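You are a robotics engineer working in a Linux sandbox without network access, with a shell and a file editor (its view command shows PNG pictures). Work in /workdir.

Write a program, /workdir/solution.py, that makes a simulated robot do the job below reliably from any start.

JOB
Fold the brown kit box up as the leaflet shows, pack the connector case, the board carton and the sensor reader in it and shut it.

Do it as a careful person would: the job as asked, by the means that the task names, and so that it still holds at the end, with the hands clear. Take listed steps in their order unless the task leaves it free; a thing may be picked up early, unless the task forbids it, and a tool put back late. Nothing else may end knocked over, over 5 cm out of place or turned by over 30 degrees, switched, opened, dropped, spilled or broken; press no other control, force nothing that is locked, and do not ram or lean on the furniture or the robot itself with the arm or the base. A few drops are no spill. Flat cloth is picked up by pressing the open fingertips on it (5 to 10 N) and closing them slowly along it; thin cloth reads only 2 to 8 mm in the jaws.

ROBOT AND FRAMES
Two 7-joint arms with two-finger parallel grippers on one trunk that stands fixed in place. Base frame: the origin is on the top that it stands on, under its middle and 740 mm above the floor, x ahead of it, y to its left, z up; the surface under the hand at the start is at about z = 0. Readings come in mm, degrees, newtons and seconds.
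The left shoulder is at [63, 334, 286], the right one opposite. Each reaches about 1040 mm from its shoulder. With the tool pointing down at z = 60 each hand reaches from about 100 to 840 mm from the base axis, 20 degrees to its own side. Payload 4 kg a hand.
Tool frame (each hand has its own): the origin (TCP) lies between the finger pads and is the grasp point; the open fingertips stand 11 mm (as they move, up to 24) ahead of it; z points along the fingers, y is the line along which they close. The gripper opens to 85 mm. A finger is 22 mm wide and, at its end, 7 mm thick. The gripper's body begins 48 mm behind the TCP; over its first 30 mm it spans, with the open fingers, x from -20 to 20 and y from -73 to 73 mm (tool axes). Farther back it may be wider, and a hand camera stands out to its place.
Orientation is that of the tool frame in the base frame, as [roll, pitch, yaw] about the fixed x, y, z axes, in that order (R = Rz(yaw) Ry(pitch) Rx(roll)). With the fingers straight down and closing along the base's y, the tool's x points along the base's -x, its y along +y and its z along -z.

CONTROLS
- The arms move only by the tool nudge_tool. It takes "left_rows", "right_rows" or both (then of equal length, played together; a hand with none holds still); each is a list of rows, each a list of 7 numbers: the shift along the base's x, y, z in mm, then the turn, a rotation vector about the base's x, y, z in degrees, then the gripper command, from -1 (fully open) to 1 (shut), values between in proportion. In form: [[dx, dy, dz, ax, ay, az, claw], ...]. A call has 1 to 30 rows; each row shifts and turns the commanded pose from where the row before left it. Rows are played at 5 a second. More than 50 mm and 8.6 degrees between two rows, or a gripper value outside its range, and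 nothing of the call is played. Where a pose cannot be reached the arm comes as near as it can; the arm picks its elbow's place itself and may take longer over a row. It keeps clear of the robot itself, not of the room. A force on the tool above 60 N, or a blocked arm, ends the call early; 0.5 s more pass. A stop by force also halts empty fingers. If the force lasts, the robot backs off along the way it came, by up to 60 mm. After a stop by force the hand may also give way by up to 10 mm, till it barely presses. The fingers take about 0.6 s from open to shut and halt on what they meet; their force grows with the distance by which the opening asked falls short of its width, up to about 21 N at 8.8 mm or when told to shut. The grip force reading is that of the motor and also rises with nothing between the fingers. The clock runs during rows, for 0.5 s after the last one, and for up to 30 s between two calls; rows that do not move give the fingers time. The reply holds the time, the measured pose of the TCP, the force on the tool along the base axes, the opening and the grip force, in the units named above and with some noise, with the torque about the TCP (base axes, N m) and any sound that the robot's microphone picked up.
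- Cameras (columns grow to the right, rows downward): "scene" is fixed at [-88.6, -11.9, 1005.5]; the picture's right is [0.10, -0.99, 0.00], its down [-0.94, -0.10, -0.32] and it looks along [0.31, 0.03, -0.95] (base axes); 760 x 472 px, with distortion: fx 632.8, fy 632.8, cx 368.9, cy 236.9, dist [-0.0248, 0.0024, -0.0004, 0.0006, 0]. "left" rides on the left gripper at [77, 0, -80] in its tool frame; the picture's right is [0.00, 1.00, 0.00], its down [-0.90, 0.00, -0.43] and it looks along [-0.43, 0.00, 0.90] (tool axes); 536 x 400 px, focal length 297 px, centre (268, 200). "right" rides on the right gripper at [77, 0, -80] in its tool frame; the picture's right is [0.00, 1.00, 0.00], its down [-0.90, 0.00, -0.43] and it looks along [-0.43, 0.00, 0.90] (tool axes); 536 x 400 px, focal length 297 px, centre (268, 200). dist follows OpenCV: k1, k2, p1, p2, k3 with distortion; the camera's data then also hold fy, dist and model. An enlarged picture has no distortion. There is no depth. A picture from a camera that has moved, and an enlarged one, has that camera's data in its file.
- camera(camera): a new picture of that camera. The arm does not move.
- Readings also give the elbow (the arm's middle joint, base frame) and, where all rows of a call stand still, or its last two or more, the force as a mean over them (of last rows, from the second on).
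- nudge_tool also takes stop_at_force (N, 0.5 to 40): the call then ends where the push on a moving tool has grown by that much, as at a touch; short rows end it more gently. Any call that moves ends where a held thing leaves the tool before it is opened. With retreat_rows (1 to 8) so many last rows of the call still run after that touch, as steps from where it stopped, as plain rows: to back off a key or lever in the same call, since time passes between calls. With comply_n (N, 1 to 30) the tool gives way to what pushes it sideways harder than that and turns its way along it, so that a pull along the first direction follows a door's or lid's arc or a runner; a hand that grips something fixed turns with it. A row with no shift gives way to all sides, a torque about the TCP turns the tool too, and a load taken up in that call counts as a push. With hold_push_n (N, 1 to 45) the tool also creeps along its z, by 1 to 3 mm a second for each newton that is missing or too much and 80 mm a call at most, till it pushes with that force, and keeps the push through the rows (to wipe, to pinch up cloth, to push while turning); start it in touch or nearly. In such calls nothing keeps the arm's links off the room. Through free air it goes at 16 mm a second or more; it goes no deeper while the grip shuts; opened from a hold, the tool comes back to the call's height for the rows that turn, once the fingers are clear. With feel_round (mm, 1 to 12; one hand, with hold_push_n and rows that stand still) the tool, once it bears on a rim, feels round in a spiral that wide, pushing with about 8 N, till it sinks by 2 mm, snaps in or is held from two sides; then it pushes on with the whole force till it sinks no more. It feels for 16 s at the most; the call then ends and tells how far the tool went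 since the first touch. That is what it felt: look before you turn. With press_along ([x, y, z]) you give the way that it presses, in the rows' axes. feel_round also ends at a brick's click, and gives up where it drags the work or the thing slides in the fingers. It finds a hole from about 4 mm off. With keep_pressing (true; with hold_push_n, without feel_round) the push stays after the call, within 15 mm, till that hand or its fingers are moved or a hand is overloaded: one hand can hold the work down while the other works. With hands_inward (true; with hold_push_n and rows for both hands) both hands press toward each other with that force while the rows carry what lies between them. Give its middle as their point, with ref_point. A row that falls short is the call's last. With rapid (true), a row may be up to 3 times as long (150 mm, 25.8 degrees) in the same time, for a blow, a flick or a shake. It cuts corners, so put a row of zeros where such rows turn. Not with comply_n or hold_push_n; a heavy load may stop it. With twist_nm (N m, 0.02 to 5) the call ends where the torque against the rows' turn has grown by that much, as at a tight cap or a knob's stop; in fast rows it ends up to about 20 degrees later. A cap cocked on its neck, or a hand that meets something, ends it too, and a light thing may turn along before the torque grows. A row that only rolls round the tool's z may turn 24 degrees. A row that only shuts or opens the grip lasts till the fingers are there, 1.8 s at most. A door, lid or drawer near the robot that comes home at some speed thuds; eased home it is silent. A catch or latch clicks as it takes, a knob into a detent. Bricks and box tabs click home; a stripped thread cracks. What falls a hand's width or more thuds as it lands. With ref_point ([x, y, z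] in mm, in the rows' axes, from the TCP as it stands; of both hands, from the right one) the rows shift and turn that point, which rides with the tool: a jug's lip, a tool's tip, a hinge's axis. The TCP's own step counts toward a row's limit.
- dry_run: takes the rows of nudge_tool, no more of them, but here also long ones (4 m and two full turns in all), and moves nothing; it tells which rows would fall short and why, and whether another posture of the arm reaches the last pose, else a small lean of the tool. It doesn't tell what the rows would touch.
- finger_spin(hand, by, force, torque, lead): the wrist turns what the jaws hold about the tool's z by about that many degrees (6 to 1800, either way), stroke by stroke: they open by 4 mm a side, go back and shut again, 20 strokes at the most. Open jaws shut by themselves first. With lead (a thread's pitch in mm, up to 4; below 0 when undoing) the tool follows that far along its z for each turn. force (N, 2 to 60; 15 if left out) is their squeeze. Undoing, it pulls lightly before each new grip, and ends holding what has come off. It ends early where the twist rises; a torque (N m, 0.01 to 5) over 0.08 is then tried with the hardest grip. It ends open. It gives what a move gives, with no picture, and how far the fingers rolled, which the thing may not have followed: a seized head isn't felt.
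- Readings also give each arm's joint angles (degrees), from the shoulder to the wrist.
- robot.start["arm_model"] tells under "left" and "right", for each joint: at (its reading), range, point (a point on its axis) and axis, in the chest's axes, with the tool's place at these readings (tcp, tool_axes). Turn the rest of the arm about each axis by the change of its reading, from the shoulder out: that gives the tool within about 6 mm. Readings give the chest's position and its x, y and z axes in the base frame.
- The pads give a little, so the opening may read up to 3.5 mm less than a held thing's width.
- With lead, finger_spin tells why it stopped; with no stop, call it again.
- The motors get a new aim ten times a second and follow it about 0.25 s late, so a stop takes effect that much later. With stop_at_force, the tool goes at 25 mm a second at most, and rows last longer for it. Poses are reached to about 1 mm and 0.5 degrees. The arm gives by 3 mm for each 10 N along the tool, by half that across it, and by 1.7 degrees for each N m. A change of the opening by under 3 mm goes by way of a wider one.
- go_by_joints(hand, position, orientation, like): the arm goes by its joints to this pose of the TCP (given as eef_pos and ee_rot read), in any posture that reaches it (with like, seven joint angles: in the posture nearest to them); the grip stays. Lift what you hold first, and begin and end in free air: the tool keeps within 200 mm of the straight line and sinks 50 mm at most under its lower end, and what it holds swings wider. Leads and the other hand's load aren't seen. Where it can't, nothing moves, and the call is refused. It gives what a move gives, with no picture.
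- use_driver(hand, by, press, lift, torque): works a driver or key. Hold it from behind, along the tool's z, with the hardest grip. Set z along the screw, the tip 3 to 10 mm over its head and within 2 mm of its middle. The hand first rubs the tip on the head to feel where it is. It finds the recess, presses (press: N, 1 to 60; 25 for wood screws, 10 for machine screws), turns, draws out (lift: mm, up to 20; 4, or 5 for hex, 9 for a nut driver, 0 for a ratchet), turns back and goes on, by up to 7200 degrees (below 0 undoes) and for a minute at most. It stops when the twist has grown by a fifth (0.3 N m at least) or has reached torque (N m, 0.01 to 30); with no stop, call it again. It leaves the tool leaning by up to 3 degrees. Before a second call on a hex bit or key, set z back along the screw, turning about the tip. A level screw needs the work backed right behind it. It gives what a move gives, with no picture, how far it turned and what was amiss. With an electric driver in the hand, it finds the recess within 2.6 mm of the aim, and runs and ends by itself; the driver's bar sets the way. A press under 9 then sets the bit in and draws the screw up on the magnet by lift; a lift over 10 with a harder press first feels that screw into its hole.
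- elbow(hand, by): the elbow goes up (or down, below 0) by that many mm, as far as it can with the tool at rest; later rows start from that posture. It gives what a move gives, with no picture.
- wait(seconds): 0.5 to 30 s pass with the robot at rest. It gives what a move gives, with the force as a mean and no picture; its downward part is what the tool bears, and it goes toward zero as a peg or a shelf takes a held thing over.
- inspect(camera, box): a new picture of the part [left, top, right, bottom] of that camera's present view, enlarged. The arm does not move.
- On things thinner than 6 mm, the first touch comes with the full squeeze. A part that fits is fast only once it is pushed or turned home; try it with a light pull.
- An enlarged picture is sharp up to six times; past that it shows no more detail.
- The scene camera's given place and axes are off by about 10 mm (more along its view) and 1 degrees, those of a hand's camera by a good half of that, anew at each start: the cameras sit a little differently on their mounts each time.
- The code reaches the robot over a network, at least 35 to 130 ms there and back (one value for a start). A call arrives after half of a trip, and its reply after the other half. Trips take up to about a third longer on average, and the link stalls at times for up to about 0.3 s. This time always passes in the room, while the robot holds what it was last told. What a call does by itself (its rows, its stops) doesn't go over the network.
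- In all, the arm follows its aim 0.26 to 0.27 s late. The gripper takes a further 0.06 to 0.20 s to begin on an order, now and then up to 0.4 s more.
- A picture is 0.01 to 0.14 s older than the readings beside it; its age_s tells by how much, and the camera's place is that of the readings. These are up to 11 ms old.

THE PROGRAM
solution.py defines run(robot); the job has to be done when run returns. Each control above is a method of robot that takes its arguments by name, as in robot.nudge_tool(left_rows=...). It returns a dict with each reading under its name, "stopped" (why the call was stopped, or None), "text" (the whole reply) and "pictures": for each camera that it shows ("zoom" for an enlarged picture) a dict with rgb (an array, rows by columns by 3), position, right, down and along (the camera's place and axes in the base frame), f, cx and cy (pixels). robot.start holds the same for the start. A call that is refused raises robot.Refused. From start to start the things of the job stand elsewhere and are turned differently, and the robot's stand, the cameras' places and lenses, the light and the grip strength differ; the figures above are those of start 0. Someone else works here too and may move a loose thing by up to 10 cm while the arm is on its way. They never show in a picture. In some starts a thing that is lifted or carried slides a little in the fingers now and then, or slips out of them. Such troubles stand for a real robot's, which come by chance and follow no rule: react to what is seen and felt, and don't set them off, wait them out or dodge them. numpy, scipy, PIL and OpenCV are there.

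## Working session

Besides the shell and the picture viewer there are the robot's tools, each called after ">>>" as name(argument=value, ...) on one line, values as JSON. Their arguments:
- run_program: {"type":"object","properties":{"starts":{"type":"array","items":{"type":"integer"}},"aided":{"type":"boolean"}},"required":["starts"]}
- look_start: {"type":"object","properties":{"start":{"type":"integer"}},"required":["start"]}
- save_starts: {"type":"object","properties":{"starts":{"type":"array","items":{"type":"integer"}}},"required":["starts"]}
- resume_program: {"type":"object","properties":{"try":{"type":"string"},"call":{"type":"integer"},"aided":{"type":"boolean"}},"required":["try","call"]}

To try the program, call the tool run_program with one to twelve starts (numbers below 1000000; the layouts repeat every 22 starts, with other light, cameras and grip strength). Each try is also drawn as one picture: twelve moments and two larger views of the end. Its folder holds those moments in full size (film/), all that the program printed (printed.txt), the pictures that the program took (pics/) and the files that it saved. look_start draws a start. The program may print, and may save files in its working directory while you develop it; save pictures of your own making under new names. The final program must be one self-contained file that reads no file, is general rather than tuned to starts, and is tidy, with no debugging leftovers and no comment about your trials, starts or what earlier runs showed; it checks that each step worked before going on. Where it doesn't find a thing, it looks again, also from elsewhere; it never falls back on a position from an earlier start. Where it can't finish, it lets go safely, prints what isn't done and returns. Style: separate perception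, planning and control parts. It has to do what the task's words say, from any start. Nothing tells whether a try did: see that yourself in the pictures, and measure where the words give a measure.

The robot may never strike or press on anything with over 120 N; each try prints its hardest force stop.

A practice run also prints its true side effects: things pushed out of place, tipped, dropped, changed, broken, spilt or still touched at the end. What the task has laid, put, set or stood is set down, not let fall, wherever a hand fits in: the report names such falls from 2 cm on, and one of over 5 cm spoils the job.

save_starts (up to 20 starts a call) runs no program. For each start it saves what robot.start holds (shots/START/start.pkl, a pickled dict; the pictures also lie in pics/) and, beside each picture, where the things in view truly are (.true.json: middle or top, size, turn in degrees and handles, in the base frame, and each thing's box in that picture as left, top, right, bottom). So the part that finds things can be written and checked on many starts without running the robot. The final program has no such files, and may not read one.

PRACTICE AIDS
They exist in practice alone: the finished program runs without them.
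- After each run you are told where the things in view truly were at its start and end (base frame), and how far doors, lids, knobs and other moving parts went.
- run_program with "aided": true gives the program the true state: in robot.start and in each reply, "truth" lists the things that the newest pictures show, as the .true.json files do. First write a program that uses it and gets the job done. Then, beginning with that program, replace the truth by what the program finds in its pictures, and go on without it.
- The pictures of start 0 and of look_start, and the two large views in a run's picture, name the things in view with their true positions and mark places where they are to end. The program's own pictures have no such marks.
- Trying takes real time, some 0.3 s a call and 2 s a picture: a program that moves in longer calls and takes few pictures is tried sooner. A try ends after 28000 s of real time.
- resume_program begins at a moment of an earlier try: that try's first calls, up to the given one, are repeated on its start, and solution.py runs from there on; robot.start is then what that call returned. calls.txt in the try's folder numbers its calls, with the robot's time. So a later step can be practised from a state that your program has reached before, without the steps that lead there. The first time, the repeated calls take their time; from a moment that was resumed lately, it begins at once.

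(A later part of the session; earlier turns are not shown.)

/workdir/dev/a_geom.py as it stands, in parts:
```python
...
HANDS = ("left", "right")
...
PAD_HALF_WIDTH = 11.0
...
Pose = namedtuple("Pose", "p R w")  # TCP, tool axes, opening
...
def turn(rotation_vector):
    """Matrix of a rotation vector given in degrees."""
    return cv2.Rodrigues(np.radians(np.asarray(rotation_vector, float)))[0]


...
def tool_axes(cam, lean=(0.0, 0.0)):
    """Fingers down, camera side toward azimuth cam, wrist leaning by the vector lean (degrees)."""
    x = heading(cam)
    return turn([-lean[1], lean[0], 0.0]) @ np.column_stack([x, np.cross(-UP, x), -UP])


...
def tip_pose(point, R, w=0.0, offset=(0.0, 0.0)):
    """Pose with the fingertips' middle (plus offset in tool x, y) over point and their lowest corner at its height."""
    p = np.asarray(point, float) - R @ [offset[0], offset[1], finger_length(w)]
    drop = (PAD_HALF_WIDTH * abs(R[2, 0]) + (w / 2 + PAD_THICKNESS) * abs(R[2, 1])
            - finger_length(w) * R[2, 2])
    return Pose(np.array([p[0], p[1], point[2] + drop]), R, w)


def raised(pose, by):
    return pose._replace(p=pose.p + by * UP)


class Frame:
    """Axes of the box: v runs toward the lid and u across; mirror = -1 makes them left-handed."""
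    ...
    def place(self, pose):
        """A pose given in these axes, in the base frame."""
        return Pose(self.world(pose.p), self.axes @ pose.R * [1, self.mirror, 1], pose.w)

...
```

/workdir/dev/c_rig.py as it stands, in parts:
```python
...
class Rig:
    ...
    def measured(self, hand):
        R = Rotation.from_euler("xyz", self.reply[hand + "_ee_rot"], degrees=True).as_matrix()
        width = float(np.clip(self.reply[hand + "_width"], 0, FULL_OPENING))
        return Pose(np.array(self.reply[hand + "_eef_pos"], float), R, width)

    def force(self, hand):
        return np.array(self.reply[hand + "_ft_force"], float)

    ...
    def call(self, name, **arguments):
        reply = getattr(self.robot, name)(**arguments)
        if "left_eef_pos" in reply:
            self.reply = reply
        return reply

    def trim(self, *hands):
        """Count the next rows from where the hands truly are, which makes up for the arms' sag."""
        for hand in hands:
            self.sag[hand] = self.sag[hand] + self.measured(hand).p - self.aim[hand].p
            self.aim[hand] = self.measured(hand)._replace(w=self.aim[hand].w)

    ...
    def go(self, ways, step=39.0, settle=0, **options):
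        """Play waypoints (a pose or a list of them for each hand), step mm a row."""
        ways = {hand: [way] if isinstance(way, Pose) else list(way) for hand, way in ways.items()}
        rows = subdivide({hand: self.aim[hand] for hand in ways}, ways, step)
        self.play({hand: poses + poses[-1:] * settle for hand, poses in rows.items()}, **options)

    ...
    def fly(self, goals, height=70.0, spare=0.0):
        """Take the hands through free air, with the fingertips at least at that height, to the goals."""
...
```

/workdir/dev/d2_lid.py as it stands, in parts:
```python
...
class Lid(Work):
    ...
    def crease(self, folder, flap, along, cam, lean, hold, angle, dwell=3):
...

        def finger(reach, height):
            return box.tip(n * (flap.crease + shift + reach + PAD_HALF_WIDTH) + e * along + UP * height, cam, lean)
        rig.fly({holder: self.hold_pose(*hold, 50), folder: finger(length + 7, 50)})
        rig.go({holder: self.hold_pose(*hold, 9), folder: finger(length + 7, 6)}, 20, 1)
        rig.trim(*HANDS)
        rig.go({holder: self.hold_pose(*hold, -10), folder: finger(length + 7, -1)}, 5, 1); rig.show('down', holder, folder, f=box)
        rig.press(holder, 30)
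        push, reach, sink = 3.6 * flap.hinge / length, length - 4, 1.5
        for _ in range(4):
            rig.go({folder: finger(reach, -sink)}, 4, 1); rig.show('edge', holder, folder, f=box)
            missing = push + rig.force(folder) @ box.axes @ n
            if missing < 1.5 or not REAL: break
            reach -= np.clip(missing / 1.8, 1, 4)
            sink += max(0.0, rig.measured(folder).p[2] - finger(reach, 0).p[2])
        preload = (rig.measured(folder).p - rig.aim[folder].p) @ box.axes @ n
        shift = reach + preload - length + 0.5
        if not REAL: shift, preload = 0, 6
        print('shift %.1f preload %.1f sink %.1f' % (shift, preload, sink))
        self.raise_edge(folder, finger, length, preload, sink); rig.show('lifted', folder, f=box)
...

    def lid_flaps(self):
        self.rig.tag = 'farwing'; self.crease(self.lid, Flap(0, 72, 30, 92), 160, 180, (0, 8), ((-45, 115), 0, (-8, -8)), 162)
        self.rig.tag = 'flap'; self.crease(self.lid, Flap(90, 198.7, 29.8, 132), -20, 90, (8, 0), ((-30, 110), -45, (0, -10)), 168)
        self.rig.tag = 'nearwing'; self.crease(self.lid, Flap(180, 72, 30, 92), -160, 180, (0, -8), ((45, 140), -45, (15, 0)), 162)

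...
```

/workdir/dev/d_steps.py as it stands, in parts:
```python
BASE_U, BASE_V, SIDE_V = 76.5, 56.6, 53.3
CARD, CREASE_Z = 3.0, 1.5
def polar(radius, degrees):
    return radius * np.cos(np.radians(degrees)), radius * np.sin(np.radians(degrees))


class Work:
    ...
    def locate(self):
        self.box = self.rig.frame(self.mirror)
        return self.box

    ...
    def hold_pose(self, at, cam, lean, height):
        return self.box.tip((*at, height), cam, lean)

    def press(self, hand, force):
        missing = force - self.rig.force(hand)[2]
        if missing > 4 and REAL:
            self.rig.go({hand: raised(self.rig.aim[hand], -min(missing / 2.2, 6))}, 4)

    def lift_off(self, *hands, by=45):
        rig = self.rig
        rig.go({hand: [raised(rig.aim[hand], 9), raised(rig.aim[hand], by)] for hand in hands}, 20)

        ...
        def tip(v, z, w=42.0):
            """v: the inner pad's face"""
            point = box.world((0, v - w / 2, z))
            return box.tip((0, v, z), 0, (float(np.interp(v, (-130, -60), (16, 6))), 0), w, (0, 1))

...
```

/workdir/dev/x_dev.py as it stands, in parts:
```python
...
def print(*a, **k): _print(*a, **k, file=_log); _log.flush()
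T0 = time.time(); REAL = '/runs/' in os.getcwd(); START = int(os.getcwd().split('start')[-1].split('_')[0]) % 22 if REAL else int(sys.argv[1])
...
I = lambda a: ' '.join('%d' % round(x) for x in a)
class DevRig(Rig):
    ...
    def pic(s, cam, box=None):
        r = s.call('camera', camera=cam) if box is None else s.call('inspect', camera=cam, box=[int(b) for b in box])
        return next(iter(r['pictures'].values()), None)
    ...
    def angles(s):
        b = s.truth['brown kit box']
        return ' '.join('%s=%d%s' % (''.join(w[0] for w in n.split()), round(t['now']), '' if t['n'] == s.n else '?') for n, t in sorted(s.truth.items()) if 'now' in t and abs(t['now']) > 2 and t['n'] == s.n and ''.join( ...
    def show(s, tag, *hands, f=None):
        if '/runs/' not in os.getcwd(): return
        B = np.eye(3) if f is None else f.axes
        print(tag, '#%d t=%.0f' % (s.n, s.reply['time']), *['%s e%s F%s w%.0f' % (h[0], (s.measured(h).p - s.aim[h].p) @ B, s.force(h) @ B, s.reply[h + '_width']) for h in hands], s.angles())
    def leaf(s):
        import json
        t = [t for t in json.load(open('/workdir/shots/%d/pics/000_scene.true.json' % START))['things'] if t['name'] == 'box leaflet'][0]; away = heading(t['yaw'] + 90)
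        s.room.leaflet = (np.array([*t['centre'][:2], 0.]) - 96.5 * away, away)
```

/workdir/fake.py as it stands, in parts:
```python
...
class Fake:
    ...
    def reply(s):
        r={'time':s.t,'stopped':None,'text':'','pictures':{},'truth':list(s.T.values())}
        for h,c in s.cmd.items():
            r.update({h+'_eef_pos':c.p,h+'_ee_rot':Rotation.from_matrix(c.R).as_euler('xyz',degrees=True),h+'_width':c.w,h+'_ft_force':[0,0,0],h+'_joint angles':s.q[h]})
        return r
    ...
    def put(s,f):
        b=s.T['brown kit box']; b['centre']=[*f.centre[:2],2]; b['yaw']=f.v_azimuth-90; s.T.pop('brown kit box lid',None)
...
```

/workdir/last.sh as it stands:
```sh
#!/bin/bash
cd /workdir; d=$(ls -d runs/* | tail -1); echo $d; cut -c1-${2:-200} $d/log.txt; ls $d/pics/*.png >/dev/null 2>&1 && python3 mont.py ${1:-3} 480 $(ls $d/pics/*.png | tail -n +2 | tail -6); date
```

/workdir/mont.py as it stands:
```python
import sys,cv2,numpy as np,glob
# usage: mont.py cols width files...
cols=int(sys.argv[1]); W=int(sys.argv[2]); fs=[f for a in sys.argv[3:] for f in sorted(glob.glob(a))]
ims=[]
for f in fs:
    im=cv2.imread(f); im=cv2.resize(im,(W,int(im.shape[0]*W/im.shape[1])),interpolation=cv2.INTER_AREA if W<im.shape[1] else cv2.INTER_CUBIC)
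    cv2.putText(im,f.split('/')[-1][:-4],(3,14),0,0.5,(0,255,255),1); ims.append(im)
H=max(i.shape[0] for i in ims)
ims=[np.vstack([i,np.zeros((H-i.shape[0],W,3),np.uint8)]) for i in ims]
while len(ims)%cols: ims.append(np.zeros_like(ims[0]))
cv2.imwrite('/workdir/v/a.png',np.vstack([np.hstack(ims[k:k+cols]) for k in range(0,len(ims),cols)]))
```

```bash
cd /workdir; ./last.sh; tail -3 runs/043_start6/calls.txt
```

```text
runs/043_start6
dragged #3 t=263 r e[-1.9  1.7 -0.6] F[0.4 0.1 0.6] w9 fw=90 iw=100 lbe=82 lfe=90 ls=90 rbe=82 rfe=90 rs=90 wt=80 | 238 -73 2 y0 t0
down #12 t=290 r e[-0.6 -0.2 11.1] F[-4.6 -7.9 29.8] w0 l e[-0.6 -0.2  0.5] F[-0.5  0.9  2.8] w0 iw=99 | 239 -73 2 y0 t0
edge #14 t=293 r e[-0.5 -0.1 11.1] F[-4.3 -8.  29.3] w0 l e[ 5.2 -0.3  1.1] F[8.3 0.2 2.5] w0 iw=99 | 239 -73 2 y0 t0
edge #15 t=294 r e[-0.6 -0.1 11.1] F[-4.5 -7.7 29.7] w0 l e[ 8.9 -0.2  1.3] F[12.7  0.9  0.4] w0 iw=99 | 238 -73 2 y0 t0
edge #16 t=295 r e[-0.6  0.  11.1] F[-4.7 -9.4 30.3] w0 l e[12.8  0.3  1.9] F[19.   3.2 -0.2] w0 iw=99 | 239 -73 2 y0 t0
edge #17 t=296 r e[-0.7  0.  11.1] F[-5.1 -8.5 30.3] w0 l e[16.5  0.4  2.3] F[22.6  5.2 -0.1] w0 iw=99 | 239 -73 2 y0 t0
shift -3.0 preload 16.5 sink 2.3
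first #18 t=299 l e[ 0.8 -0.4  0.4] F[ 2.9 -0.5  1.7] w0 iw=99 | 238 -73 2 y0 t0
lifted #19 t=302 l e[-1.7 -0.8 -1.3] F[ 2.6  1.3 -0.7] w0 iw=99 | 238 -73 2 y0 t0
over #20 t=305 l e[-1.8 -0.8 -0.4] F[ 1.9 -1.   2.6] w0 iw=99 | 238 -73 2 y0 t0
rest #22 t=309 iw=99 | 238 -73 2 y0 t0
down #29 t=332 r e[ 0.  -0.3 11.3] F[-3.2 -5.8 26. ] w0 l e[0.2 0.3 0.4] F[1.6 0.  1.5] w0 iw=99 | 238 -73 2 y0 t0
edge #31 t=335 r e[ 0.  -0.3 11.3] F[-4.5 -4.1 28.6] w0 l e[-0.3  4.9  1.1] F[1.2 8.4 3.1] w0 iw=99 | 238 -73 2 y0 t0
edge #32 t=336 r e[ 0.  -0.3 11.3] F[-5.  -5.  28.3] w0 l e[-0.2  8.5  1.3] F[ 4.9 18.9  5.8] w0 iw=99 | 238 -73 2 y0 t0
edge #33 t=338 r e[ 0.  -0.4 11.3] F[-4.7 -4.  28.8] w0 l e[-0.3 12.3  1.1] F[ 5.  25.9  6. ] w0 iw=99 | 238 -73 2 y0 t0
edge #34 t=339 r e[ 0.  -1.7 11.2] F[-3.6 -7.2 29.8] w0 l e[ 0.1 14.5  1.3] F[ 6.4 31.6  9.6] w0 iw=99 | 238 -74 2 y0 t0
shift -5.0 preload 14.5 sink 1.5
first #35 t=341 l e[ 1.3 -0.5 -0.2] F[ 0.7 -0.9  1. ] w0 iw=99 lf=6 | 235 -79 2 y-1 t0
lifted #36 t=344 l e[-0.5  1.4  0.2] F[1.5 5.  1.9] w0 iw=99 lf=67 | 235 -79 2 y-1 t0
over #37 t=347 l e[-0.   1.5  1.4] F[-0.6  0.9  3.5] w0 iw=99 lf=159 | 235 -79 2 y-1 t0
over #38 t=348 l e[0.1 0.7 0.6] F[-0.6 -0.4  3.7] w0 iw=99 lf=167 | 235 -79 2 y-1 t0
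rest #40 t=352 iw=99 lf=89 | 235 -79 2 y-1 t0
down #47 t=373 r e[-0.1  0.3 10.8] F[-3.  -4.7 24.8] w0 l e[-1.3 -0.1  0.5] F[ 2.  -0.5  2.5] w0 iw=99 lf=89 | 235 -79 2 y-1 t0
edge #49 t=376 r e[-0.1  0.4 10.7] F[-4.  -4.3 29.4] w0 l e[-3.9  1.7  0.9] F[-6.3  0.5  6. ] w0 iw=99 lf=89 | 235 -79 2 y-1 t0
edge #50 t=377 r e[ 0.   0.5 10.7] F[-3.3 -5.  29.3] w0 l e[-7.6  1.8  0.9] F[-17.9  -0.7   9.3] w0 iw=99 lf=89 | 235 -79 2 y-1 t0
edge #51 t=378 r e[ 2.1  0.8 10.8] F[-2.2 -4.5 28.8] w0 l e[-9.   3.4  1. ] F[-22.4  -0.6   7. ] w0 iw=99 lf=89 | 236 -78 2 y-2 t0
edge #52 t=380 r e[ 3.5  0.9 10.9] F[ 0.2 -4.3 28.4] w0 l e[-11.1   4.3   1.3] F[-26.5   1.    8.5] w0 iw=99 lf=89 | 237 -78 2 y-2 t0
shift -8.4 preload 11.1 sink 1.5
first #53 t=382 l e[ 0.3  0.7 -0.1] F[0.7 1.6 3.6] w0 iw=99 llw=5 lf=89 | 238 -76 2 y-3 t0
lifted #54 t=384 l e[-2.2  1.9 -0.8] F[-5.2 -0.2  0.9] w0 iw=99 llw=63 lf=89 | 237 -75 2 y-4 t0
over #55 t=388 l e[-1.5  0.3 -0.4] F[-3.2 -0.4  3. ] w0 iw=99 llw=157 lf=89 | 237 -75 2 y-4 t0
rest #57 t=391 iw=99 llw=83 lf=89 | 237 -75 2 y-4 t0
real 201.97401237487793
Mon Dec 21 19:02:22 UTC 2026
162 390.1 s nudge_tool
163 391.4 s nudge_tool
164 391.6 s camera
```

View /workdir/v/a.png

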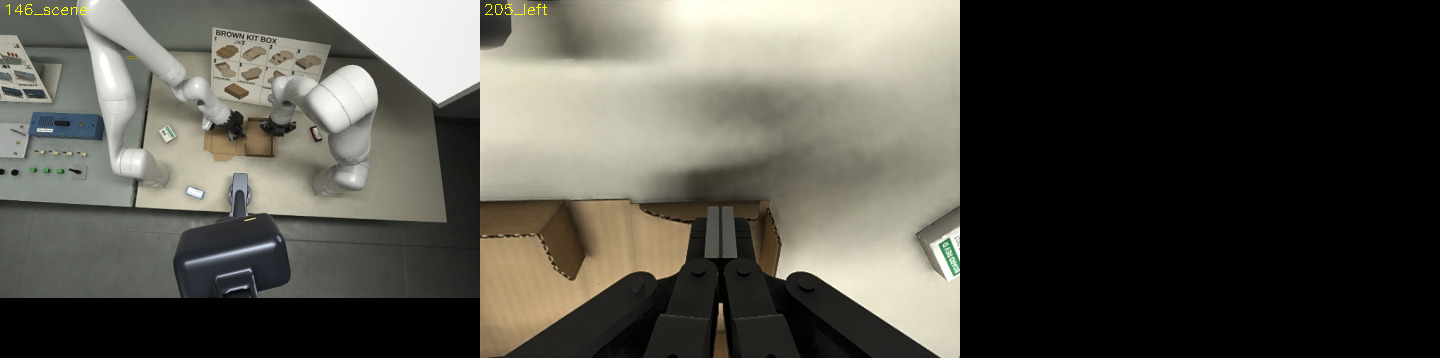

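```bash
cd /workdir; sed -i 's/missing = push + rig.force(folder)/missing = push - rig.force(folder)/; s/push, reach, sink = 3.6/push, reach, sink = 4.0/' dev/d2_lid.py
cat >> dev/d2_lid.py <<'E'

    def pusher(self, total, radius=68.0, lean=(0, 8)):
        """Closed finger behind the lid, which has turned by total degrees."""
        if total <= 90:
            reach, height = polar(143.6, total)
            slant = np.interp(total, (70, 90), (1, 0)) * (103 - radius) * np.tan(np.radians(lean[1]))
            v, z = BASE_V + reach + 1.5 - slant, max(height - (103 - radius), 12)
        else:
            reach, height = polar(radius, total)
            v, z = BASE_V + reach + 1.5 * np.sin(np.radians(total)), 40.5 + height - 1.5 * np.cos(np.radians(total))
        return self.box.tip((0, v + PAD_HALF_WIDTH, z - 3.0 * np.interp(total, (90, 180), (1, 1))), 90, lean)

    def back_wall(self):
        rig, box, hand, holder = self.rig, self.locate(), self.lid, self.front
        rig.tag = 'back'
        hold = ((0, 0), -90, (11, -24))
        hinge = np.array([0, BASE_V, CREASE_Z])

        def pinch(angle, w, height=9.0):
            pose = tip_pose((72, 158, height), tool_axes(90, (0, 20)), w)
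            R = turn([angle, 0, 0])
            return box.place(Pose(hinge + R @ (pose.p - hinge), R @ pose.R, w))
        rig.fly({holder: self.hold_pose(*hold, 55), hand: pinch(0, 26, 55)})
        rig.go({holder: self.hold_pose(*hold, 9), hand: pinch(0, 26)}, 20, 1); rig.trim(*HANDS)
        rig.go({holder: self.hold_pose(*hold, -6), hand: pinch(0, 26)}, 5)
        rig.press(holder, 20)
        rig.go({hand: pinch(0, 0)}, 5, 1); rig.show('pinch', holder, hand, f=box)
        rig.go({hand: [pinch(a, 0) for a in range(5, 55, 5)]}, 12); rig.show('raised', holder, hand, f=box)
        rig.go({hand: [pinch(35, 0), pinch(22, 0), pinch(22, 26), pinch(22, 26, 50)]}, 20); rig.show('free', hand, f=box)
        behind = box.tip((0, 222, 90), 90, (0, 8))
        rig.go({hand: [behind, raised(behind, -70)]}); rig.trim(hand)
        rig.go({hand: [self.pusher(a) for a in range(20, 101, 10)]}, 14, 2); rig.show('up', holder, hand, f=box)
        rig.go({hand: [self.pusher(a) for a in range(90, 30, -10)]}, 25); rig.show('rest', hand, f=box)
        self.lift_off(holder, by=60); rig.show('rest')

    def shut(self):
        rig, box, hand, holder = self.rig, self.locate(), self.lid, self.front
        rig.tag = 'shut'
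        hold = ((0, -54.5), -90, (12, -20))
        rig.fly({holder: self.hold_pose(*hold, 60), hand: self.pusher(35)})
        rig.go({holder: self.hold_pose(*hold, 44), hand: self.pusher(35)}, 20, 1); rig.trim(*HANDS)
        rig.go({holder: self.hold_pose(*hold, 31)}, 5); rig.show('hold', holder, f=box)
        rig.press(holder, 25)
        rig.go({hand: [self.pusher(a) for a in range(40, 121, 10)]}, 14); rig.show('120', holder, hand, f=box)
        for a in (140, 150, 157, 164, 170):
            rig.go({hand: self.pusher(a - 5)} , 8) if a == 140 else None
            rig.go({hand: self.pusher(a)}, 6, 1); rig.show(str(a), hand, f=box)
            if a in (150, 164): rig.pic('right')
        rig.go({holder: [self.hold_pose(*hold, 45), self.hold_pose((0, -75), *hold[1:], 55)]}, 10); rig.show('away', hand, f=box)
        for a in (175, 180, 184):
            rig.go({hand: self.pusher(a)}, 4, 1); rig.show(str(a), hand, f=box)
        rig.pic('right')
        rig.go({hand: raised(rig.aim[hand], 10)}, 3, 1); rig.show('off', hand, f=box)
        rig.go({hand: raised(rig.aim[hand], 60)}, 10, 1); rig.show('off', hand, f=box)
        rig.pic('right')
E
cat > dev/e8.py <<'E'

def run(robot):
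    g = DevRig(robot); g.leaf(); w = Lid(g, 1)
    goal = Frame((240, -75), 90, 1)
    g.room.lamp = 490
    try:
        if not REAL:
            robot.put(goal); g.pic('scene'); w.locate()
            g.fly({'right': w.hold_pose((45, 140), -45, (15, 0), 60), 'left': w.hold_pose((-80, 160), 180, (0, -8), 60)})
        HIDE.update(['lbe','rbe','lfe','rfe','ls','rs','fw','wt', 'iw']); g.pic('scene')
        w.back_wall(); HIDE.difference_update(['lbe', 'rbe']); g.pic('scene'); w.shut()
    except Fault as e:
        import traceback; print('FAULT', e, [(f.name, f.lineno) for f in traceback.extract_tb(e.__traceback__)][1:4], {h: I(g.aim[h].p) for h in HANDS})
    print('real', time.time() - T0)
E
./mk.sh a_geom.py b_arm.py c_rig.py x_dev.py d_steps.py d2_lid.py e8.py; python3 fake.py 6
```

```text
  swing  l 160 82 94 | 72 22 1 129 4 36 106 | dq 0 dt 3.0
  swing  r 291 65 94 | 50 40 -3 92 -12 57 -90 | dq 0 dt 3.0
  swing back r 244 -85 94 | 43 25 21 138 -65 39 -54 | dq 0 dt 3.0
  swing back l 312 91 94 | 12 24 -20 134 -35 16 -86 | dq 0 dt 3.0
  !back #14 clear -29 slack 12 | l 82 48 35 90 -7 73 -137 l-r row9 23 25
  !back #16 clear 120 slack -1 | l 34 26 -4 146 -62 5 -66 l-r row0 2 2
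  !back #17 clear 46 slack -0 | l 86 23 35 120 -30 38 -120 l-r row16 11 2
  swing shut r 245 -138 94 | 43 24 30 139 -56 43 -54 | dq 0 dt 3.0
  swing shut l 240 110 94 | 40 17 -5 139 -14 19 -122 | dq 0 dt 3.0
  !shut #26 clear 74 slack 4 | r 39 31 26 141 -67 39 -42 right-leaf/lamp row0
  !shut #36 clear 10 slack 30 | l 64 32 1 114 -9 27 -145 l-r row1 2 2
  !shut #37 clear 8 slack 4 | r 38 26 30 141 -58 42 -47 l-r row1 2 2
real 1.4238238334655762
sim time 67
```

```bash
cd /workdir; python3 - <<'E'
s=open('dev/d2_lid.py').read()
s=s.replace("tool_axes(90, (0, 20))","tool_axes(90, (0, 27))").replace("range(5, 55, 5)","range(6, 48, 6)").replace("pinch(35, 0), pinch(22, 0), pinch(22, 26), pinch(22, 26, 50)","pinch(30, 0), pinch(18, 0), pinch(18, 26), pinch(18, 26, 50)")
s=s.replace("def pusher(self, total, radius=68.0, lean=(0, 8)):","def pusher(self, total, radius=68.0):\n        lean = np.interp(total, (30, 90), (8, 0)), np.interp(total, (30, 120, 170), (0, 8, 12))")
s=s.replace("""        \"\"\"Closed finger behind the lid, which has turned by total degrees.\"\"\"\n""","")
s=s.replace("behind = box.tip((0, 222, 90), 90, (0, 8))","behind = box.tip((0, 220, 95), 90, (8, 0))").replace("raised(behind, -70)","raised(behind, -78)").replace("range(20, 101, 10)","range(20, 101, 10)")
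open('dev/d2_lid.py','w').write(s)
E
./mk.sh a_geom.py b_arm.py c_rig.py x_dev.py d_steps.py d2_lid.py e8.py; python3 fake.py 6 | grep -v swing
```

```text
  !shut #26 clear 74 slack 4 | r 39 31 26 141 -67 39 -42 right-leaf/lamp row0
  !shut #37 clear 17 slack 4 | r 38 26 30 141 -58 42 -47 l-r row0 2 2
real 1.397632122039795
sim time 67
```

>>> resume_program(try="043_start6", call=163, aided=true)

```text
start 6: the program ran to its end; ended at 460 s after 40 calls; force stops 0; side effects: kit box lid is still touched; picture: runs/044_start6/film.png
truly, at the start (base frame, mm): brown kit box middle [146.0, 22.0, 2.0], turned -80.0 degrees; connector case middle [3.0, 176.0, 9.0], turned -16.0 degrees; brown kit box inside top [147.0, 22.0, 3.0], turned -80.0 degrees; board carton middle [238.0, 309.0, 9.0], turned 127.0 degrees; sensor reader middle [267.0, -304.0, 9.0], turned -68.0 degrees; box leaflet middle [483.0, -78.0, 133.0], turned -97.0 degrees; brown kit box right lid wing middle [308.0, -38.0, 2.0], turned to 0.0 degrees (shut 90.0, open 0.0); brown kit box lid flap middle [357.0, 57.0, 2.0], turned to 0.0 degrees (shut 90.0, open 0.0); brown kit box lid middle [291.0, 46.0, 2.0], turned to -0.0 degrees (shut 90.0, open 0.0); brown kit box right back ear middle [236.0, -60.0, 2.0], turned to 0.0 degrees (shut 90.0, open 0.0); brown kit box back wall middle [221.0, 35.0, 2.0], turned to -0.0 degrees (shut 90.0, open 0.0); brown kit box left lid wing middle [279.0, 132.0, 2.0], turned to 0.0 degrees (shut 90.0, open 0.0); brown kit box right side middle [162.0, -73.0, 2.0], turned to 0.0 degrees (shut 90.0, open 0.0); hub hood middle [245.0, 725.0, 40.0], turned -90.0 degrees; brown kit box left back ear middle [204.0, 129.0, 2.0], turned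 to 0.0 degrees (shut 90.0, open 0.0)
truly, at the end (base frame, mm): brown kit box middle [237.0, -78.0, 2.0], turned -4.0 degrees; connector case middle [3.0, 176.0, 9.0], turned -16.0 degrees; board carton middle [238.0, 309.0, 9.0], turned 127.0 degrees; sensor reader middle [267.0, -304.0, 9.0], turned -68.0 degrees; brown kit box lid flap middle [236.0, -99.0, 96.0], turned to 89.3 degrees (shut 90.0, open 0.0); brown kit box wall top middle [234.0, -132.0, 41.0], turned to 80.0 degrees (shut 90.0, open 0.0); brown kit box lid middle [239.0, -51.0, 73.0], turned to 63.7 degrees (shut 90.0, open 0.0); brown kit box front wall middle [233.0, -135.0, 21.0], turned to 89.3 degrees (shut 90.0, open 0.0); brown kit box inner wall middle [234.0, -128.0, 22.0], turned to 98.8 degrees (shut 90.0, open 0.0); brown kit box right front ear middle [286.0, -135.0, 21.0], turned to 89.5 degrees (shut 90.0, open 0.0); brown kit box left front ear middle [181.0, -128.0, 21.0], turned to 89.5 degrees (shut 90.0, open 0.0); brown kit box left lid wing middle [165.0, -57.0, 64.0], turned to 85.6 degrees (shut 90.0, open 0.0); brown kit box back wall middle [241.0, -17.0, 21.0], turned to 75.1 degrees (shut 90.0, open 0.0); brown kit box right side middle [314.0, -84.0, 21.0], turned to 89.4 degrees (shut 90.0, open 0.0); brown kit box left back ear middle [187.0, -21.0, 21.0], turned to 88.3 degrees (shut 90.0, open 0.0); brown kit box right back ear middle [295.0, -28.0, 21.0], turned to 88.3 degrees (shut 90.0, open 0.0)
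truly, parts that move: brown kit box right lid wing turns from 90 (shut) to 0 (open) degrees: 0 at the start, 0 to 87.1 on the way, 85.9 at the end; brown kit box lid flap turns from 90 (shut) to 0 (open) degrees: 0 at the start, -0.1 to 166.7 on the way, 89.3 at the end; brown kit box lid turns from 90 (shut) to 0 (open) degrees: -0 at the start, -1 to 93 on the way, 63.7 at the end; brown kit box right back ear turns from 90 (shut) to 0 (open) degrees: 0 at the start, 0 to 90.1 on the way, 88.3 at the end; brown kit box back wall turns from 90 (shut) to 0 (open) degrees: -0 at the start, -0.2 to 90.7 on the way, 75.1 at the end; brown kit box left lid wing turns from 90 (shut) to 0 (open) degrees: 0 at the start, 0 to 157.3 on the way, 85.6 at the end; brown kit box right side turns from 90 (shut) to 0 (open) degrees: 0 at the start, 0 to 90 on the way, 89.4 at the end; brown kit box left back ear turns from 90 (shut) to 0 (open) degrees: 0 at the start, 0 to 90.1 on the way, 88.3 at the end
```

```bash
cd /workdir; ./last.sh
```

```text
runs/044_start6
  !back #5 clear 85 slack 4 | r 36 26 12 141 -72 33 -51 | l -3 32 -32 134 -48 12 -62 left-leaf/lamp row0
  !back #6 clear 58 slack 2 | r 33 36 9 143 -91 32 -29 | l -9 45 -40 136 -50 -2 -56 left-leaf/lamp row2
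  !back #7 clear 58 slack 2 | r 35 39 11 143 -97 34 -23 | l -9 45 -41 136 -50 -2 -57 left-leaf/lamp row0
pinch #9 t=413 r e[0.8 1.1 7.3] F[ 0.2 -0.6 19.3] w0 l e[ 0.2 -0.3  0.6] F[-0.9 -0.2  0.1] w3 lf=89 | 237 -75 2 y-4 t0
raised #10 t=416 r e[0.7 1.6 7.3] F[-0.7  2.5 20.8] w0 l e[ 0.   1.  -0.6] F[-3.1 -2.4 -7. ] w3 bw=40 lf=89 | 237 -74 2 y-4 t0
free #11 t=419 l e[1.7 0.  2.2] F[ 0.2  0.6 -0.2] w26 bw=14 lf=89 | 238 -74 1 y-4 t0
up #13 t=426 r e[0.7 0.3 7.2] F[ 0.8 -1.  20.8] w0 l e[-2.  -4.4  2.7] F[-0.6  0.1  0.4] w0 bw=91 l=12 lf=89 | 237 -75 1 y-4 t0
rest #14 t=428 l e[-2.1 -4.2  1.8] F[0.2 2.7 1.9] w0 bw=38 l=5 lf=89 | 237 -75 1 y-4 t0
  !back #15 clear 76 slack 2 | r 36 26 12 141 -73 33 -50 right-leaf/lamp row0
rest #15 t=430 bw=38 l=4 lf=89 | 237 -78 2 y-4 t0
  !shut #20 clear 72 slack 2 | r 39 24 26 143 -60 39 -53 | l 43 27 -1 128 -9 30 -121 right-leaf/lamp row0
  !shut #21 clear 75 slack 2 | r 37 27 24 143 -66 37 -46 | l 43 27 -1 128 -9 30 -121 right-leaf/lamp row0
  !shut #22 clear 76 slack 1 | r 36 30 22 144 -71 36 -41 right-leaf/lamp row2
hold #22 t=437 r e[0.3 0.3 6.5] F[-0.7  0.4 19.6] w0 llw=83 l=4 lf=89 rlw=86 | 237 -78 2 y-4 t0
120 #24 t=442 r e[ 0.4 -0.5  6.2] F[-0.9 -1.9 25.1] w0 l e[ 0.1  1.8 -0.6] F[0.8 1.1 0.3] w0 bw=91 llw=83 l=26 lf=89 rlw=86 | 237 -78 3 y-4 t2
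140 #26 t=445 l e[-0.5  2.5 -0.4] F[-0.2  1.4  1.4] w0 bw=91 lbe=90 llw=84 l=47 lf=89 rlw=86 | 237 -78 3 y-4 t2
150 #27 t=446 l e[-0.   2.4 -0.5] F[-0.8  2.4  2.2] w0 bw=91 llw=86 l=58 lf=89 rbe=90 rlw=86 | 237 -78 3 y-4 t2
157 #29 t=448 l e[ 0.1  2.  -0.9] F[0.6 3.5 2.1] w0 bw=91 lbe=90 llw=86 l=65 lf=103 rlw=86 | 237 -78 3 y-4 t2
164 #30 t=449 l e[-0.9  2.3 -1.4] F[0.7 1.3 2.2] w0 bw=91 lbe=90 llw=86 l=72 lf=108 rlw=86 | 237 -78 2 y-4 t0
170 #32 t=450 l e[-0.8  2.5 -0.8] F[-0.9  1.6  4.3] w0 bw=91 lbe=90 llw=87 l=78 lf=112 rlw=87 | 237 -78 2 y-4 t0
  !shut #33 clear 19 slack 1 | r 35 25 26 144 -60 39 -47 l-r row1 2 2
away #33 t=452 l e[-0.7  1.7 -1.6] F[0.1 1.9 1.7] w0 bw=91 lbe=90 llw=87 l=79 lf=97 rlw=87 | 237 -78 2 y-4 t0
175 #34 t=453 l e[-0.8  1.1 -0.8] F[ 0.9 -0.7  3.2] w0 bw=91 lbe=90 llw=87 l=86 lf=93 rbe=90 rlw=87 | 237 -78 2 y-4 t0
180 #35 t=454 l e[-1.1  1.4 -0.1] F[-0.9  0.3  5.4] w0 bw=91 lbe=90 llw=87 l=93 lf=89 rbe=90 rlw=87 | 237 -78 2 y-4 t0
184 #36 t=456 l e[-1.1  1.4  4.4] F[-2.8  2.5 13.8] w0 bw=91 lbe=90 llw=87 l=93 lf=89 rbe=90 rlw=87 | 237 -78 1 y-4 t0
off #38 t=458 l e[-0.   1.2 -1.9] F[0.1 0.7 0.6] w0 bw=89 lbe=89 llw=87 l=91 lf=89 rbe=89 rlw=87 | 237 -78 2 y-4 t0
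off #39 t=460 l e[ 0.2  1.9 -1.5] F[-0.1 -0.4  1.3] w0 bw=75 llw=86 l=64 lf=89 rlw=86 | 237 -78 2 y-4 t0
real 232.96854758262634
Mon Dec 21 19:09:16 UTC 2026
```

View /workdir/v/a.png

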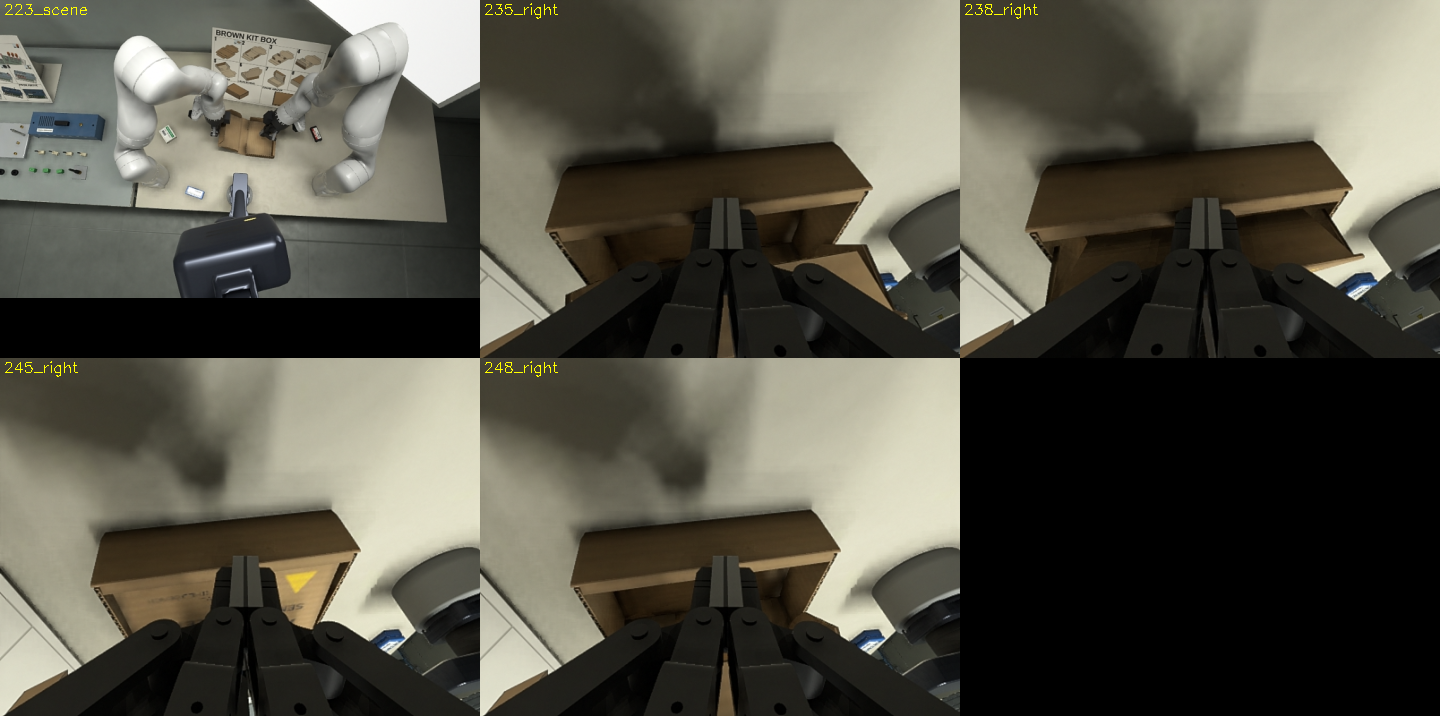

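```bash
cd /workdir; tail -8 runs/044_start6/calls.txt
cat > dev/e9.py <<'E'

def run(robot):
    g = DevRig(robot); g.leaf(); w = Lid(g, 1)
    g.room.lamp = 490
    try:
        HIDE.update(['lfe','rfe','ls','rs','fw','wt', 'iw']); g.pic('scene'); box = w.locate()
        def mean(tag, s):
            g.call('wait', seconds=s); print(tag, 'F', g.force('left') @ box.axes, g.reply.get('left_mean force'), 'z', g.measured('left').p[2], g.angles())
        mean('held', 2)
        g.go({'left': raised(g.aim['left'], 2.5)}, 3)
        for k in range(3): mean('held', 10)
        for dz in (2, 2, 3, 5, 10, 20):
            g.go({'left': raised(g.aim['left'], dz)}, 3); mean('up %d' % dz, 2)
        g.go({'left': raised(g.aim['left'], 70)}, 20); mean('free', 2)
    except Fault as e:
        import traceback; print('FAULT', e, [(f.name, f.lineno) for f in traceback.extract_tb(e.__traceback__)][1:4], {h: I(g.aim[h].p) for h in HANDS})
    print('real', time.time() - T0)
E
./mk.sh a_geom.py b_arm.py c_rig.py x_dev.py d_steps.py d2_lid.py e9.py
```

```text
196 451.9 s nudge_tool
197 453.2 s nudge_tool
198 454.5 s nudge_tool
199 455.8 s nudge_tool
200 455.9 s camera
201 457.6 s nudge_tool
202 459.7 s nudge_tool
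203 459.9 s camera
```

>>> resume_program(try="044_start6", call=198, aided=true)

```text
start 6: the program ran to its end; ended at 517 s after 20 calls; force stops 0; side effects: none; picture: runs/045_start6/film.png
truly, at the start (base frame, mm): brown kit box middle [146.0, 22.0, 2.0], turned -80.0 degrees; connector case middle [3.0, 176.0, 9.0], turned -16.0 degrees; brown kit box inside top [147.0, 22.0, 3.0], turned -80.0 degrees; board carton middle [238.0, 309.0, 9.0], turned 127.0 degrees; sensor reader middle [267.0, -304.0, 9.0], turned -68.0 degrees; box leaflet middle [483.0, -78.0, 133.0], turned -97.0 degrees; brown kit box right lid wing middle [308.0, -38.0, 2.0], turned to 0.0 degrees (shut 90.0, open 0.0); brown kit box lid flap middle [357.0, 57.0, 2.0], turned to 0.0 degrees (shut 90.0, open 0.0); brown kit box lid middle [291.0, 46.0, 2.0], turned to -0.0 degrees (shut 90.0, open 0.0); brown kit box right back ear middle [236.0, -60.0, 2.0], turned to 0.0 degrees (shut 90.0, open 0.0); brown kit box back wall middle [221.0, 35.0, 2.0], turned to -0.0 degrees (shut 90.0, open 0.0); brown kit box left lid wing middle [279.0, 132.0, 2.0], turned to 0.0 degrees (shut 90.0, open 0.0); brown kit box right side middle [162.0, -73.0, 2.0], turned to 0.0 degrees (shut 90.0, open 0.0); hub hood middle [245.0, 725.0, 40.0], turned -90.0 degrees; brown kit box left back ear middle [204.0, 129.0, 2.0], turned to 0.0 degrees (shut 90.0, open 0.0)
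truly, at the end (base frame, mm): brown kit box middle [237.0, -78.0, 2.0], turned -4.0 degrees; connector case middle [3.0, 176.0, 9.0], turned -16.0 degrees; brown kit box inside top [237.0, -76.0, 3.0], turned -4.0 degrees; board carton middle [238.0, 309.0, 9.0], turned 127.0 degrees; sensor reader middle [267.0, -304.0, 9.0], turned -68.0 degrees; brown kit box wall top middle [234.0, -131.0, 41.0], turned to 80.1 degrees (shut 90.0, open 0.0); brown kit box lid flap middle [240.0, -42.0, 127.0], turned to 89.2 degrees (shut 90.0, open 0.0); brown kit box front wall middle [233.0, -135.0, 21.0], turned to 89.3 degrees (shut 90.0, open 0.0); brown kit box inner wall middle [234.0, -127.0, 22.0], turned to 98.7 degrees (shut 90.0, open 0.0); brown kit box lid middle [242.0, -12.0, 82.0], turned to 54.7 degrees (shut 90.0, open 0.0); brown kit box right side middle [314.0, -83.0, 21.0], turned to 89.4 degrees (shut 90.0, open 0.0); brown kit box left lid wing middle [167.0, -21.0, 80.0], turned to 83.0 degrees (shut 90.0, open 0.0); brown kit box left side middle [161.0, -73.0, 21.0], turned to 89.4 degrees (shut 90.0, open 0.0); brown kit box right back ear middle [295.0, -27.0, 21.0], turned to 86.1 degrees (shut 90.0, open 0.0); brown kit box left back ear middle [187.0, -20.0, 21.0], turned to 86.1 degrees (shut 90.0, open 0.0); brown kit box back wall middle [242.0, -9.0, 17.0], turned to 52.0 degrees (shut 90.0, open 0.0)
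truly, parts that move: brown kit box right lid wing turns from 90 (shut) to 0 (open) degrees: 0 at the start, 0 to 89.9 on the way, 85.9 at the end; brown kit box lid flap turns from 90 (shut) to 0 (open) degrees: 0 at the start, 0 to 108.7 on the way, 89.2 at the end; brown kit box lid turns from 90 (shut) to 0 (open) degrees: -0 at the start, -0.3 to 93.1 on the way, 54.7 at the end; brown kit box right back ear turns from 90 (shut) to 0 (open) degrees: 0 at the start, 0 to 90.1 on the way, 86.1 at the end; brown kit box back wall turns from 90 (shut) to 0 (open) degrees: -0 at the start, -0.2 to 90.7 on the way, 52 at the end; brown kit box left lid wing turns from 90 (shut) to 0 (open) degrees: 0 at the start, 0 to 87.1 on the way, 83 at the end; brown kit box right side turns from 90 (shut) to 0 (open) degrees: 0 at the start, 0 to 89.9 on the way, 89.4 at the end; brown kit box left back ear turns from 90 (shut) to 0 (open) degrees: 0 at the start, 0 to 90.1 on the way, 86.1 at the end
```

```bash
cd /workdir; ./last.sh
```

```text
runs/045_start6
held F [-0.9  0.6  4.9] [-1.04, 0.63, 5.24] z 64.3 bw=91 lbe=90 llw=87 l=93 lf=89 rbe=90 rlw=87 | 237 -78 2 y-4 t0
held F [0.3 0.4 1.2] [-0.02, 0.25, 1.31] z 65.8 bw=90 lbe=90 llw=87 l=92 lf=89 rbe=90 rlw=87 | 237 -78 2 y-4 t0
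held F [-0.8  0.5  1.4] [0.02, 0.17, 1.35] z 65.8 bw=90 lbe=90 llw=87 l=92 lf=89 rbe=90 rlw=87 | 237 -78 2 y-4 t0
held F [0.6 0.  1.2] [-0.02, 0.01, 1.38] z 65.8 bw=90 lbe=90 llw=87 l=92 lf=89 rbe=90 rlw=87 | 237 -78 2 y-4 t0
up 2 F [0.9 0.2 1.1] [0.51, 0.12, 1.23] z 68.2 bw=88 lbe=89 llw=87 l=91 lf=89 rbe=89 rlw=87 | 237 -78 2 y-4 t0
up 2 F [-0.9 -0.4  1.2] [-0.36, 0.08, 1.27] z 69.8 bw=87 lbe=89 llw=87 l=90 lf=89 rbe=89 rlw=87 | 237 -78 2 y-4 t0
up 3 F [-0.3  0.3  0.4] [-0.07, 0.09, 0.39] z 72.2 bw=86 lbe=89 llw=87 l=88 lf=89 rbe=89 rlw=87 | 237 -78 2 y-4 t0
up 5 F [ 0.5 -0.4  0.4] [0.0, 0.21, 0.73] z 77.3 bw=86 lbe=89 llw=87 l=83 lf=91 rbe=89 rlw=87 | 237 -78 2 y-4 t0
up 10 F [ 0.3 -0.9  1.1] [0.13, -0.02, 0.71] z 87.8 bw=84 lbe=89 llw=87 l=77 lf=89 rbe=89 rlw=87 | 237 -78 2 y-4 t0
up 20 F [-0.3  0.6  1.1] [-0.01, 0.09, 0.27] z 107.4 bw=81 lbe=89 llw=86 l=67 lf=89 rbe=89 rlw=86 | 237 -78 2 y-4 t0
free F [-0.5 -0.4 -0.2] [-0.04, 0.04, 0.07] z 176.9 bw=52 lbe=86 llw=83 l=55 lf=89 rbe=86 rlw=86 | 237 -78 2 y-4 t0
real 159.39390683174133
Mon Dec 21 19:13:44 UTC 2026Traceback (most recent call last):
  File "/workdir/mont.py", line 8, in <module>
    H=max(i.shape[0] for i in ims)
ValueError: max() iterable argument is empty
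```

```bash
cd /workdir
python3 - <<'E'
s=open('dev/d2_lid.py').read()
s=s.replace("((-30, 110), -45, (0, -10)), 168)","((-30, 110), -45, (0, -10)), 103)")
s=s.replace("self.rig.tag = 'farwing'; self.crease","if far: self.rig.tag = 'farwing'; self.crease").replace("def lid_flaps(self):","def lid_flaps(self, far=True):")
i=s.index("    def shut(self):")
s=s[:i]+'''    def shut(self):
        rig, box, hand, holder = self.rig, self.locate(), self.lid, self.front
        rig.tag = 'shut'
        hold = ((0, -54.5), -90, (13, -20))

        def edge(v, z):
            """the finger's lower inner edge"""
            return self.hold_pose((0, v - 10.3), *hold[1:], z - 7.5 - 1.4)

        def tuck(lid, flap, depth):
            reach, height = polar(103.1, 90 + lid)
            more, drop = polar(depth, 90 + lid + flap)
            out, rise = polar(1.5, lid + flap)
            return edge(BASE_V + reach + more + out, 40.5 + height + drop + rise)
        rig.fly({holder: self.hold_pose(*hold, 60), hand: self.pusher(33, 55)})
        rig.go({holder: self.hold_pose(*hold, 44), hand: self.pusher(33, 55)}, 20, 1); rig.trim(*HANDS)
        rig.go({holder: self.hold_pose(*hold, 31)}, 5); rig.show('hold', holder, f=box)
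        rig.press(holder, 25)
        rig.go({hand: [self.pusher(a, 55) for a in range(40, 141, 10)]}, 12); rig.show('140', holder, hand, f=box)
        rig.go({holder: [self.hold_pose(*hold, 45), edge(-70, 60), edge(-72, 105)], hand: [self.pusher(a, 55) for a in (140, 140, 148)]}, 15); rig.show('148', hand, f=box)
        rig.go({holder: [edge(-56, 104), edge(-55, 97)]}, 10, 1); rig.trim(holder); rig.show('over', holder, hand, f=box)
        for lid, flap, depth in ((58, 52, 24), (60, 64, 23), (62, 77, 21), (66, 95, 18), (71, 107, 15), (78, 105, 12)):
            rig.go({holder: tuck(lid, flap, depth), hand: self.pusher(90 + lid, 55)}, 4); rig.show('%d %d' % (lid, flap), holder, hand, f=box)
            if lid in (62, 71): rig.pic('right')
        rig.go({holder: edge(-56, 58)}, 6); rig.show('away', hand, f=box)
        for a in (175, 182, 188):
            rig.go({hand: self.pusher(a, 55)}, 3, 1); rig.show(str(a), hand, f=box)
        rig.go({hand: raised(rig.aim[hand], 10)}, 3, 1); rig.show('off', hand, f=box)
        rig.go({hand: raised(rig.aim[hand], 60)}, 10, 1); rig.show('off', hand, f=box)
        rig.pic('right'); rig.call('wait', seconds=10); rig.pic('right'); rig.show('later')
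'''
open('dev/d2_lid.py','w').write(s)
s=open('dev/e8.py').read()
s=s.replace("w.back_wall();","w.lid_flaps(False); w.back_wall();").replace("g.fly({'right': w.hold_pose((45, 140), -45, (15, 0), 60), 'left': w.hold_pose((-80, 160), 180, (0, -8), 60)})","g.fly({'right': w.hold_pose((-45, 115), 0, (-8, -8), 60), 'left': w.hold_pose((110, 160), 180, (0, 8), 60)})")
open('dev/e8.py','w').write(s)
E
sed -i 's/hold = ((0, 0), -90, (11, -24))/hold = ((0, 0), -90, (13, -24))/' dev/d2_lid.py
./mk.sh a_geom.py b_arm.py c_rig.py x_dev.py d_steps.py d2_lid.py e8.py; python3 fake.py 6 | grep -v swing
```

```text
shift 0.0 preload 6.0 sink 1.5
shift 0.0 preload 6.0 sink 1.5
real 3.1614246368408203
sim time 124
```

>>> resume_program(try="043_start6", call=128, aided=true)

```text
start 6: the program ran to its end; ended at 468 s after 73 calls; force stops 0; side effects: none; picture: runs/046_start6/film.png
truly, at the start (base frame, mm): brown kit box middle [146.0, 22.0, 2.0], turned -80.0 degrees; connector case middle [3.0, 176.0, 9.0], turned -16.0 degrees; brown kit box inside top [147.0, 22.0, 3.0], turned -80.0 degrees; board carton middle [238.0, 309.0, 9.0], turned 127.0 degrees; sensor reader middle [267.0, -304.0, 9.0], turned -68.0 degrees; box leaflet middle [483.0, -78.0, 133.0], turned -97.0 degrees; brown kit box right lid wing middle [308.0, -38.0, 2.0], turned to 0.0 degrees (shut 90.0, open 0.0); brown kit box lid flap middle [357.0, 57.0, 2.0], turned to 0.0 degrees (shut 90.0, open 0.0); brown kit box lid middle [291.0, 46.0, 2.0], turned to -0.0 degrees (shut 90.0, open 0.0); brown kit box right back ear middle [236.0, -60.0, 2.0], turned to 0.0 degrees (shut 90.0, open 0.0); brown kit box back wall middle [221.0, 35.0, 2.0], turned to -0.0 degrees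 (shut 90.0, open 0.0); brown kit box left lid wing middle [279.0, 132.0, 2.0], turned to 0.0 degrees (shut 90.0, open 0.0); brown kit box right side middle [162.0, -73.0, 2.0], turned to 0.0 degrees (shut 90.0, open 0.0); hub hood middle [245.0, 725.0, 40.0], turned -90.0 degrees; brown kit box left back ear middle [204.0, 129.0, 2.0], turned to 0.0 degrees (shut 90.0, open 0.0)
truly, at the end (base frame, mm): brown kit box middle [237.0, -70.0, 2.0], turned -1.0 degrees; connector case middle [3.0, 176.0, 9.0], turned -16.0 degrees; brown kit box inside top [237.0, -69.0, 3.0], turned -1.0 degrees; board carton middle [238.0, 309.0, 9.0], turned 127.0 degrees; sensor reader middle [267.0, -304.0, 9.0], turned -68.0 degrees; brown kit box wall top middle [236.0, -124.0, 41.0], turned to 80.1 degrees (shut 90.0, open 0.0); brown kit box front wall middle [236.0, -127.0, 21.0], turned to 89.3 degrees (shut 90.0, open 0.0); brown kit box inner wall middle [236.0, -120.0, 22.0], turned to 98.7 degrees (shut 90.0, open 0.0); brown kit box right front ear middle [288.0, -125.0, 21.0], turned to 89.5 degrees (shut 90.0, open 0.0); brown kit box left front ear middle [183.0, -122.0, 21.0], turned to 89.5 degrees (shut 90.0, open 0.0); brown kit box right side middle [314.0, -72.0, 21.0], turned to 89.2 degrees (shut 90.0, open 0.0); brown kit box left side middle [160.0, -68.0, 21.0], turned to 89.2 degrees (shut 90.0, open 0.0); brown kit box right back ear middle [293.0, -15.0, 21.0], turned to 81.7 degrees (shut 90.0, open 0.0); brown kit box left back ear middle [184.0, -12.0, 21.0], turned to 81.8 degrees (shut 90.0, open 0.0); brown kit box back wall middle [239.0, 6.0, 5.0], turned to 10.0 degrees (shut 90.0, open 0.0); brown kit box lid middle [241.0, 76.0, 15.0], turned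 to -2.1 degrees (shut 90.0, open 0.0)
truly, parts that move: brown kit box right lid wing turns from 90 (shut) to 0 (open) degrees: 0 at the start, 0 to 90.4 on the way, 85.9 at the end; brown kit box lid flap turns from 90 (shut) to 0 (open) degrees: 0 at the start, 0 to 94.7 on the way, 36.9 at the end; brown kit box lid turns from 90 (shut) to 0 (open) degrees: -0 at the start, -4.7 to 0.3 on the way, -2.1 at the end; brown kit box right back ear turns from 90 (shut) to 0 (open) degrees: 0 at the start, 0 to 84.8 on the way, 81.7 at the end; brown kit box back wall turns from 90 (shut) to 0 (open) degrees: -0 at the start, -0.3 to 42.8 on the way, 10 at the end; brown kit box left lid wing turns from 90 (shut) to 0 (open) degrees: 0 at the start, 0 to 155.7 on the way, 81.3 at the end; brown kit box right side turns from 90 (shut) to 0 (open) degrees: 0 at the start, 0 to 90 on the way, 89.2 at the end; brown kit box left back ear turns from 90 (shut) to 0 (open) degrees: 0 at the start, 0 to 81.8 on the way, 81.8 at the end
```

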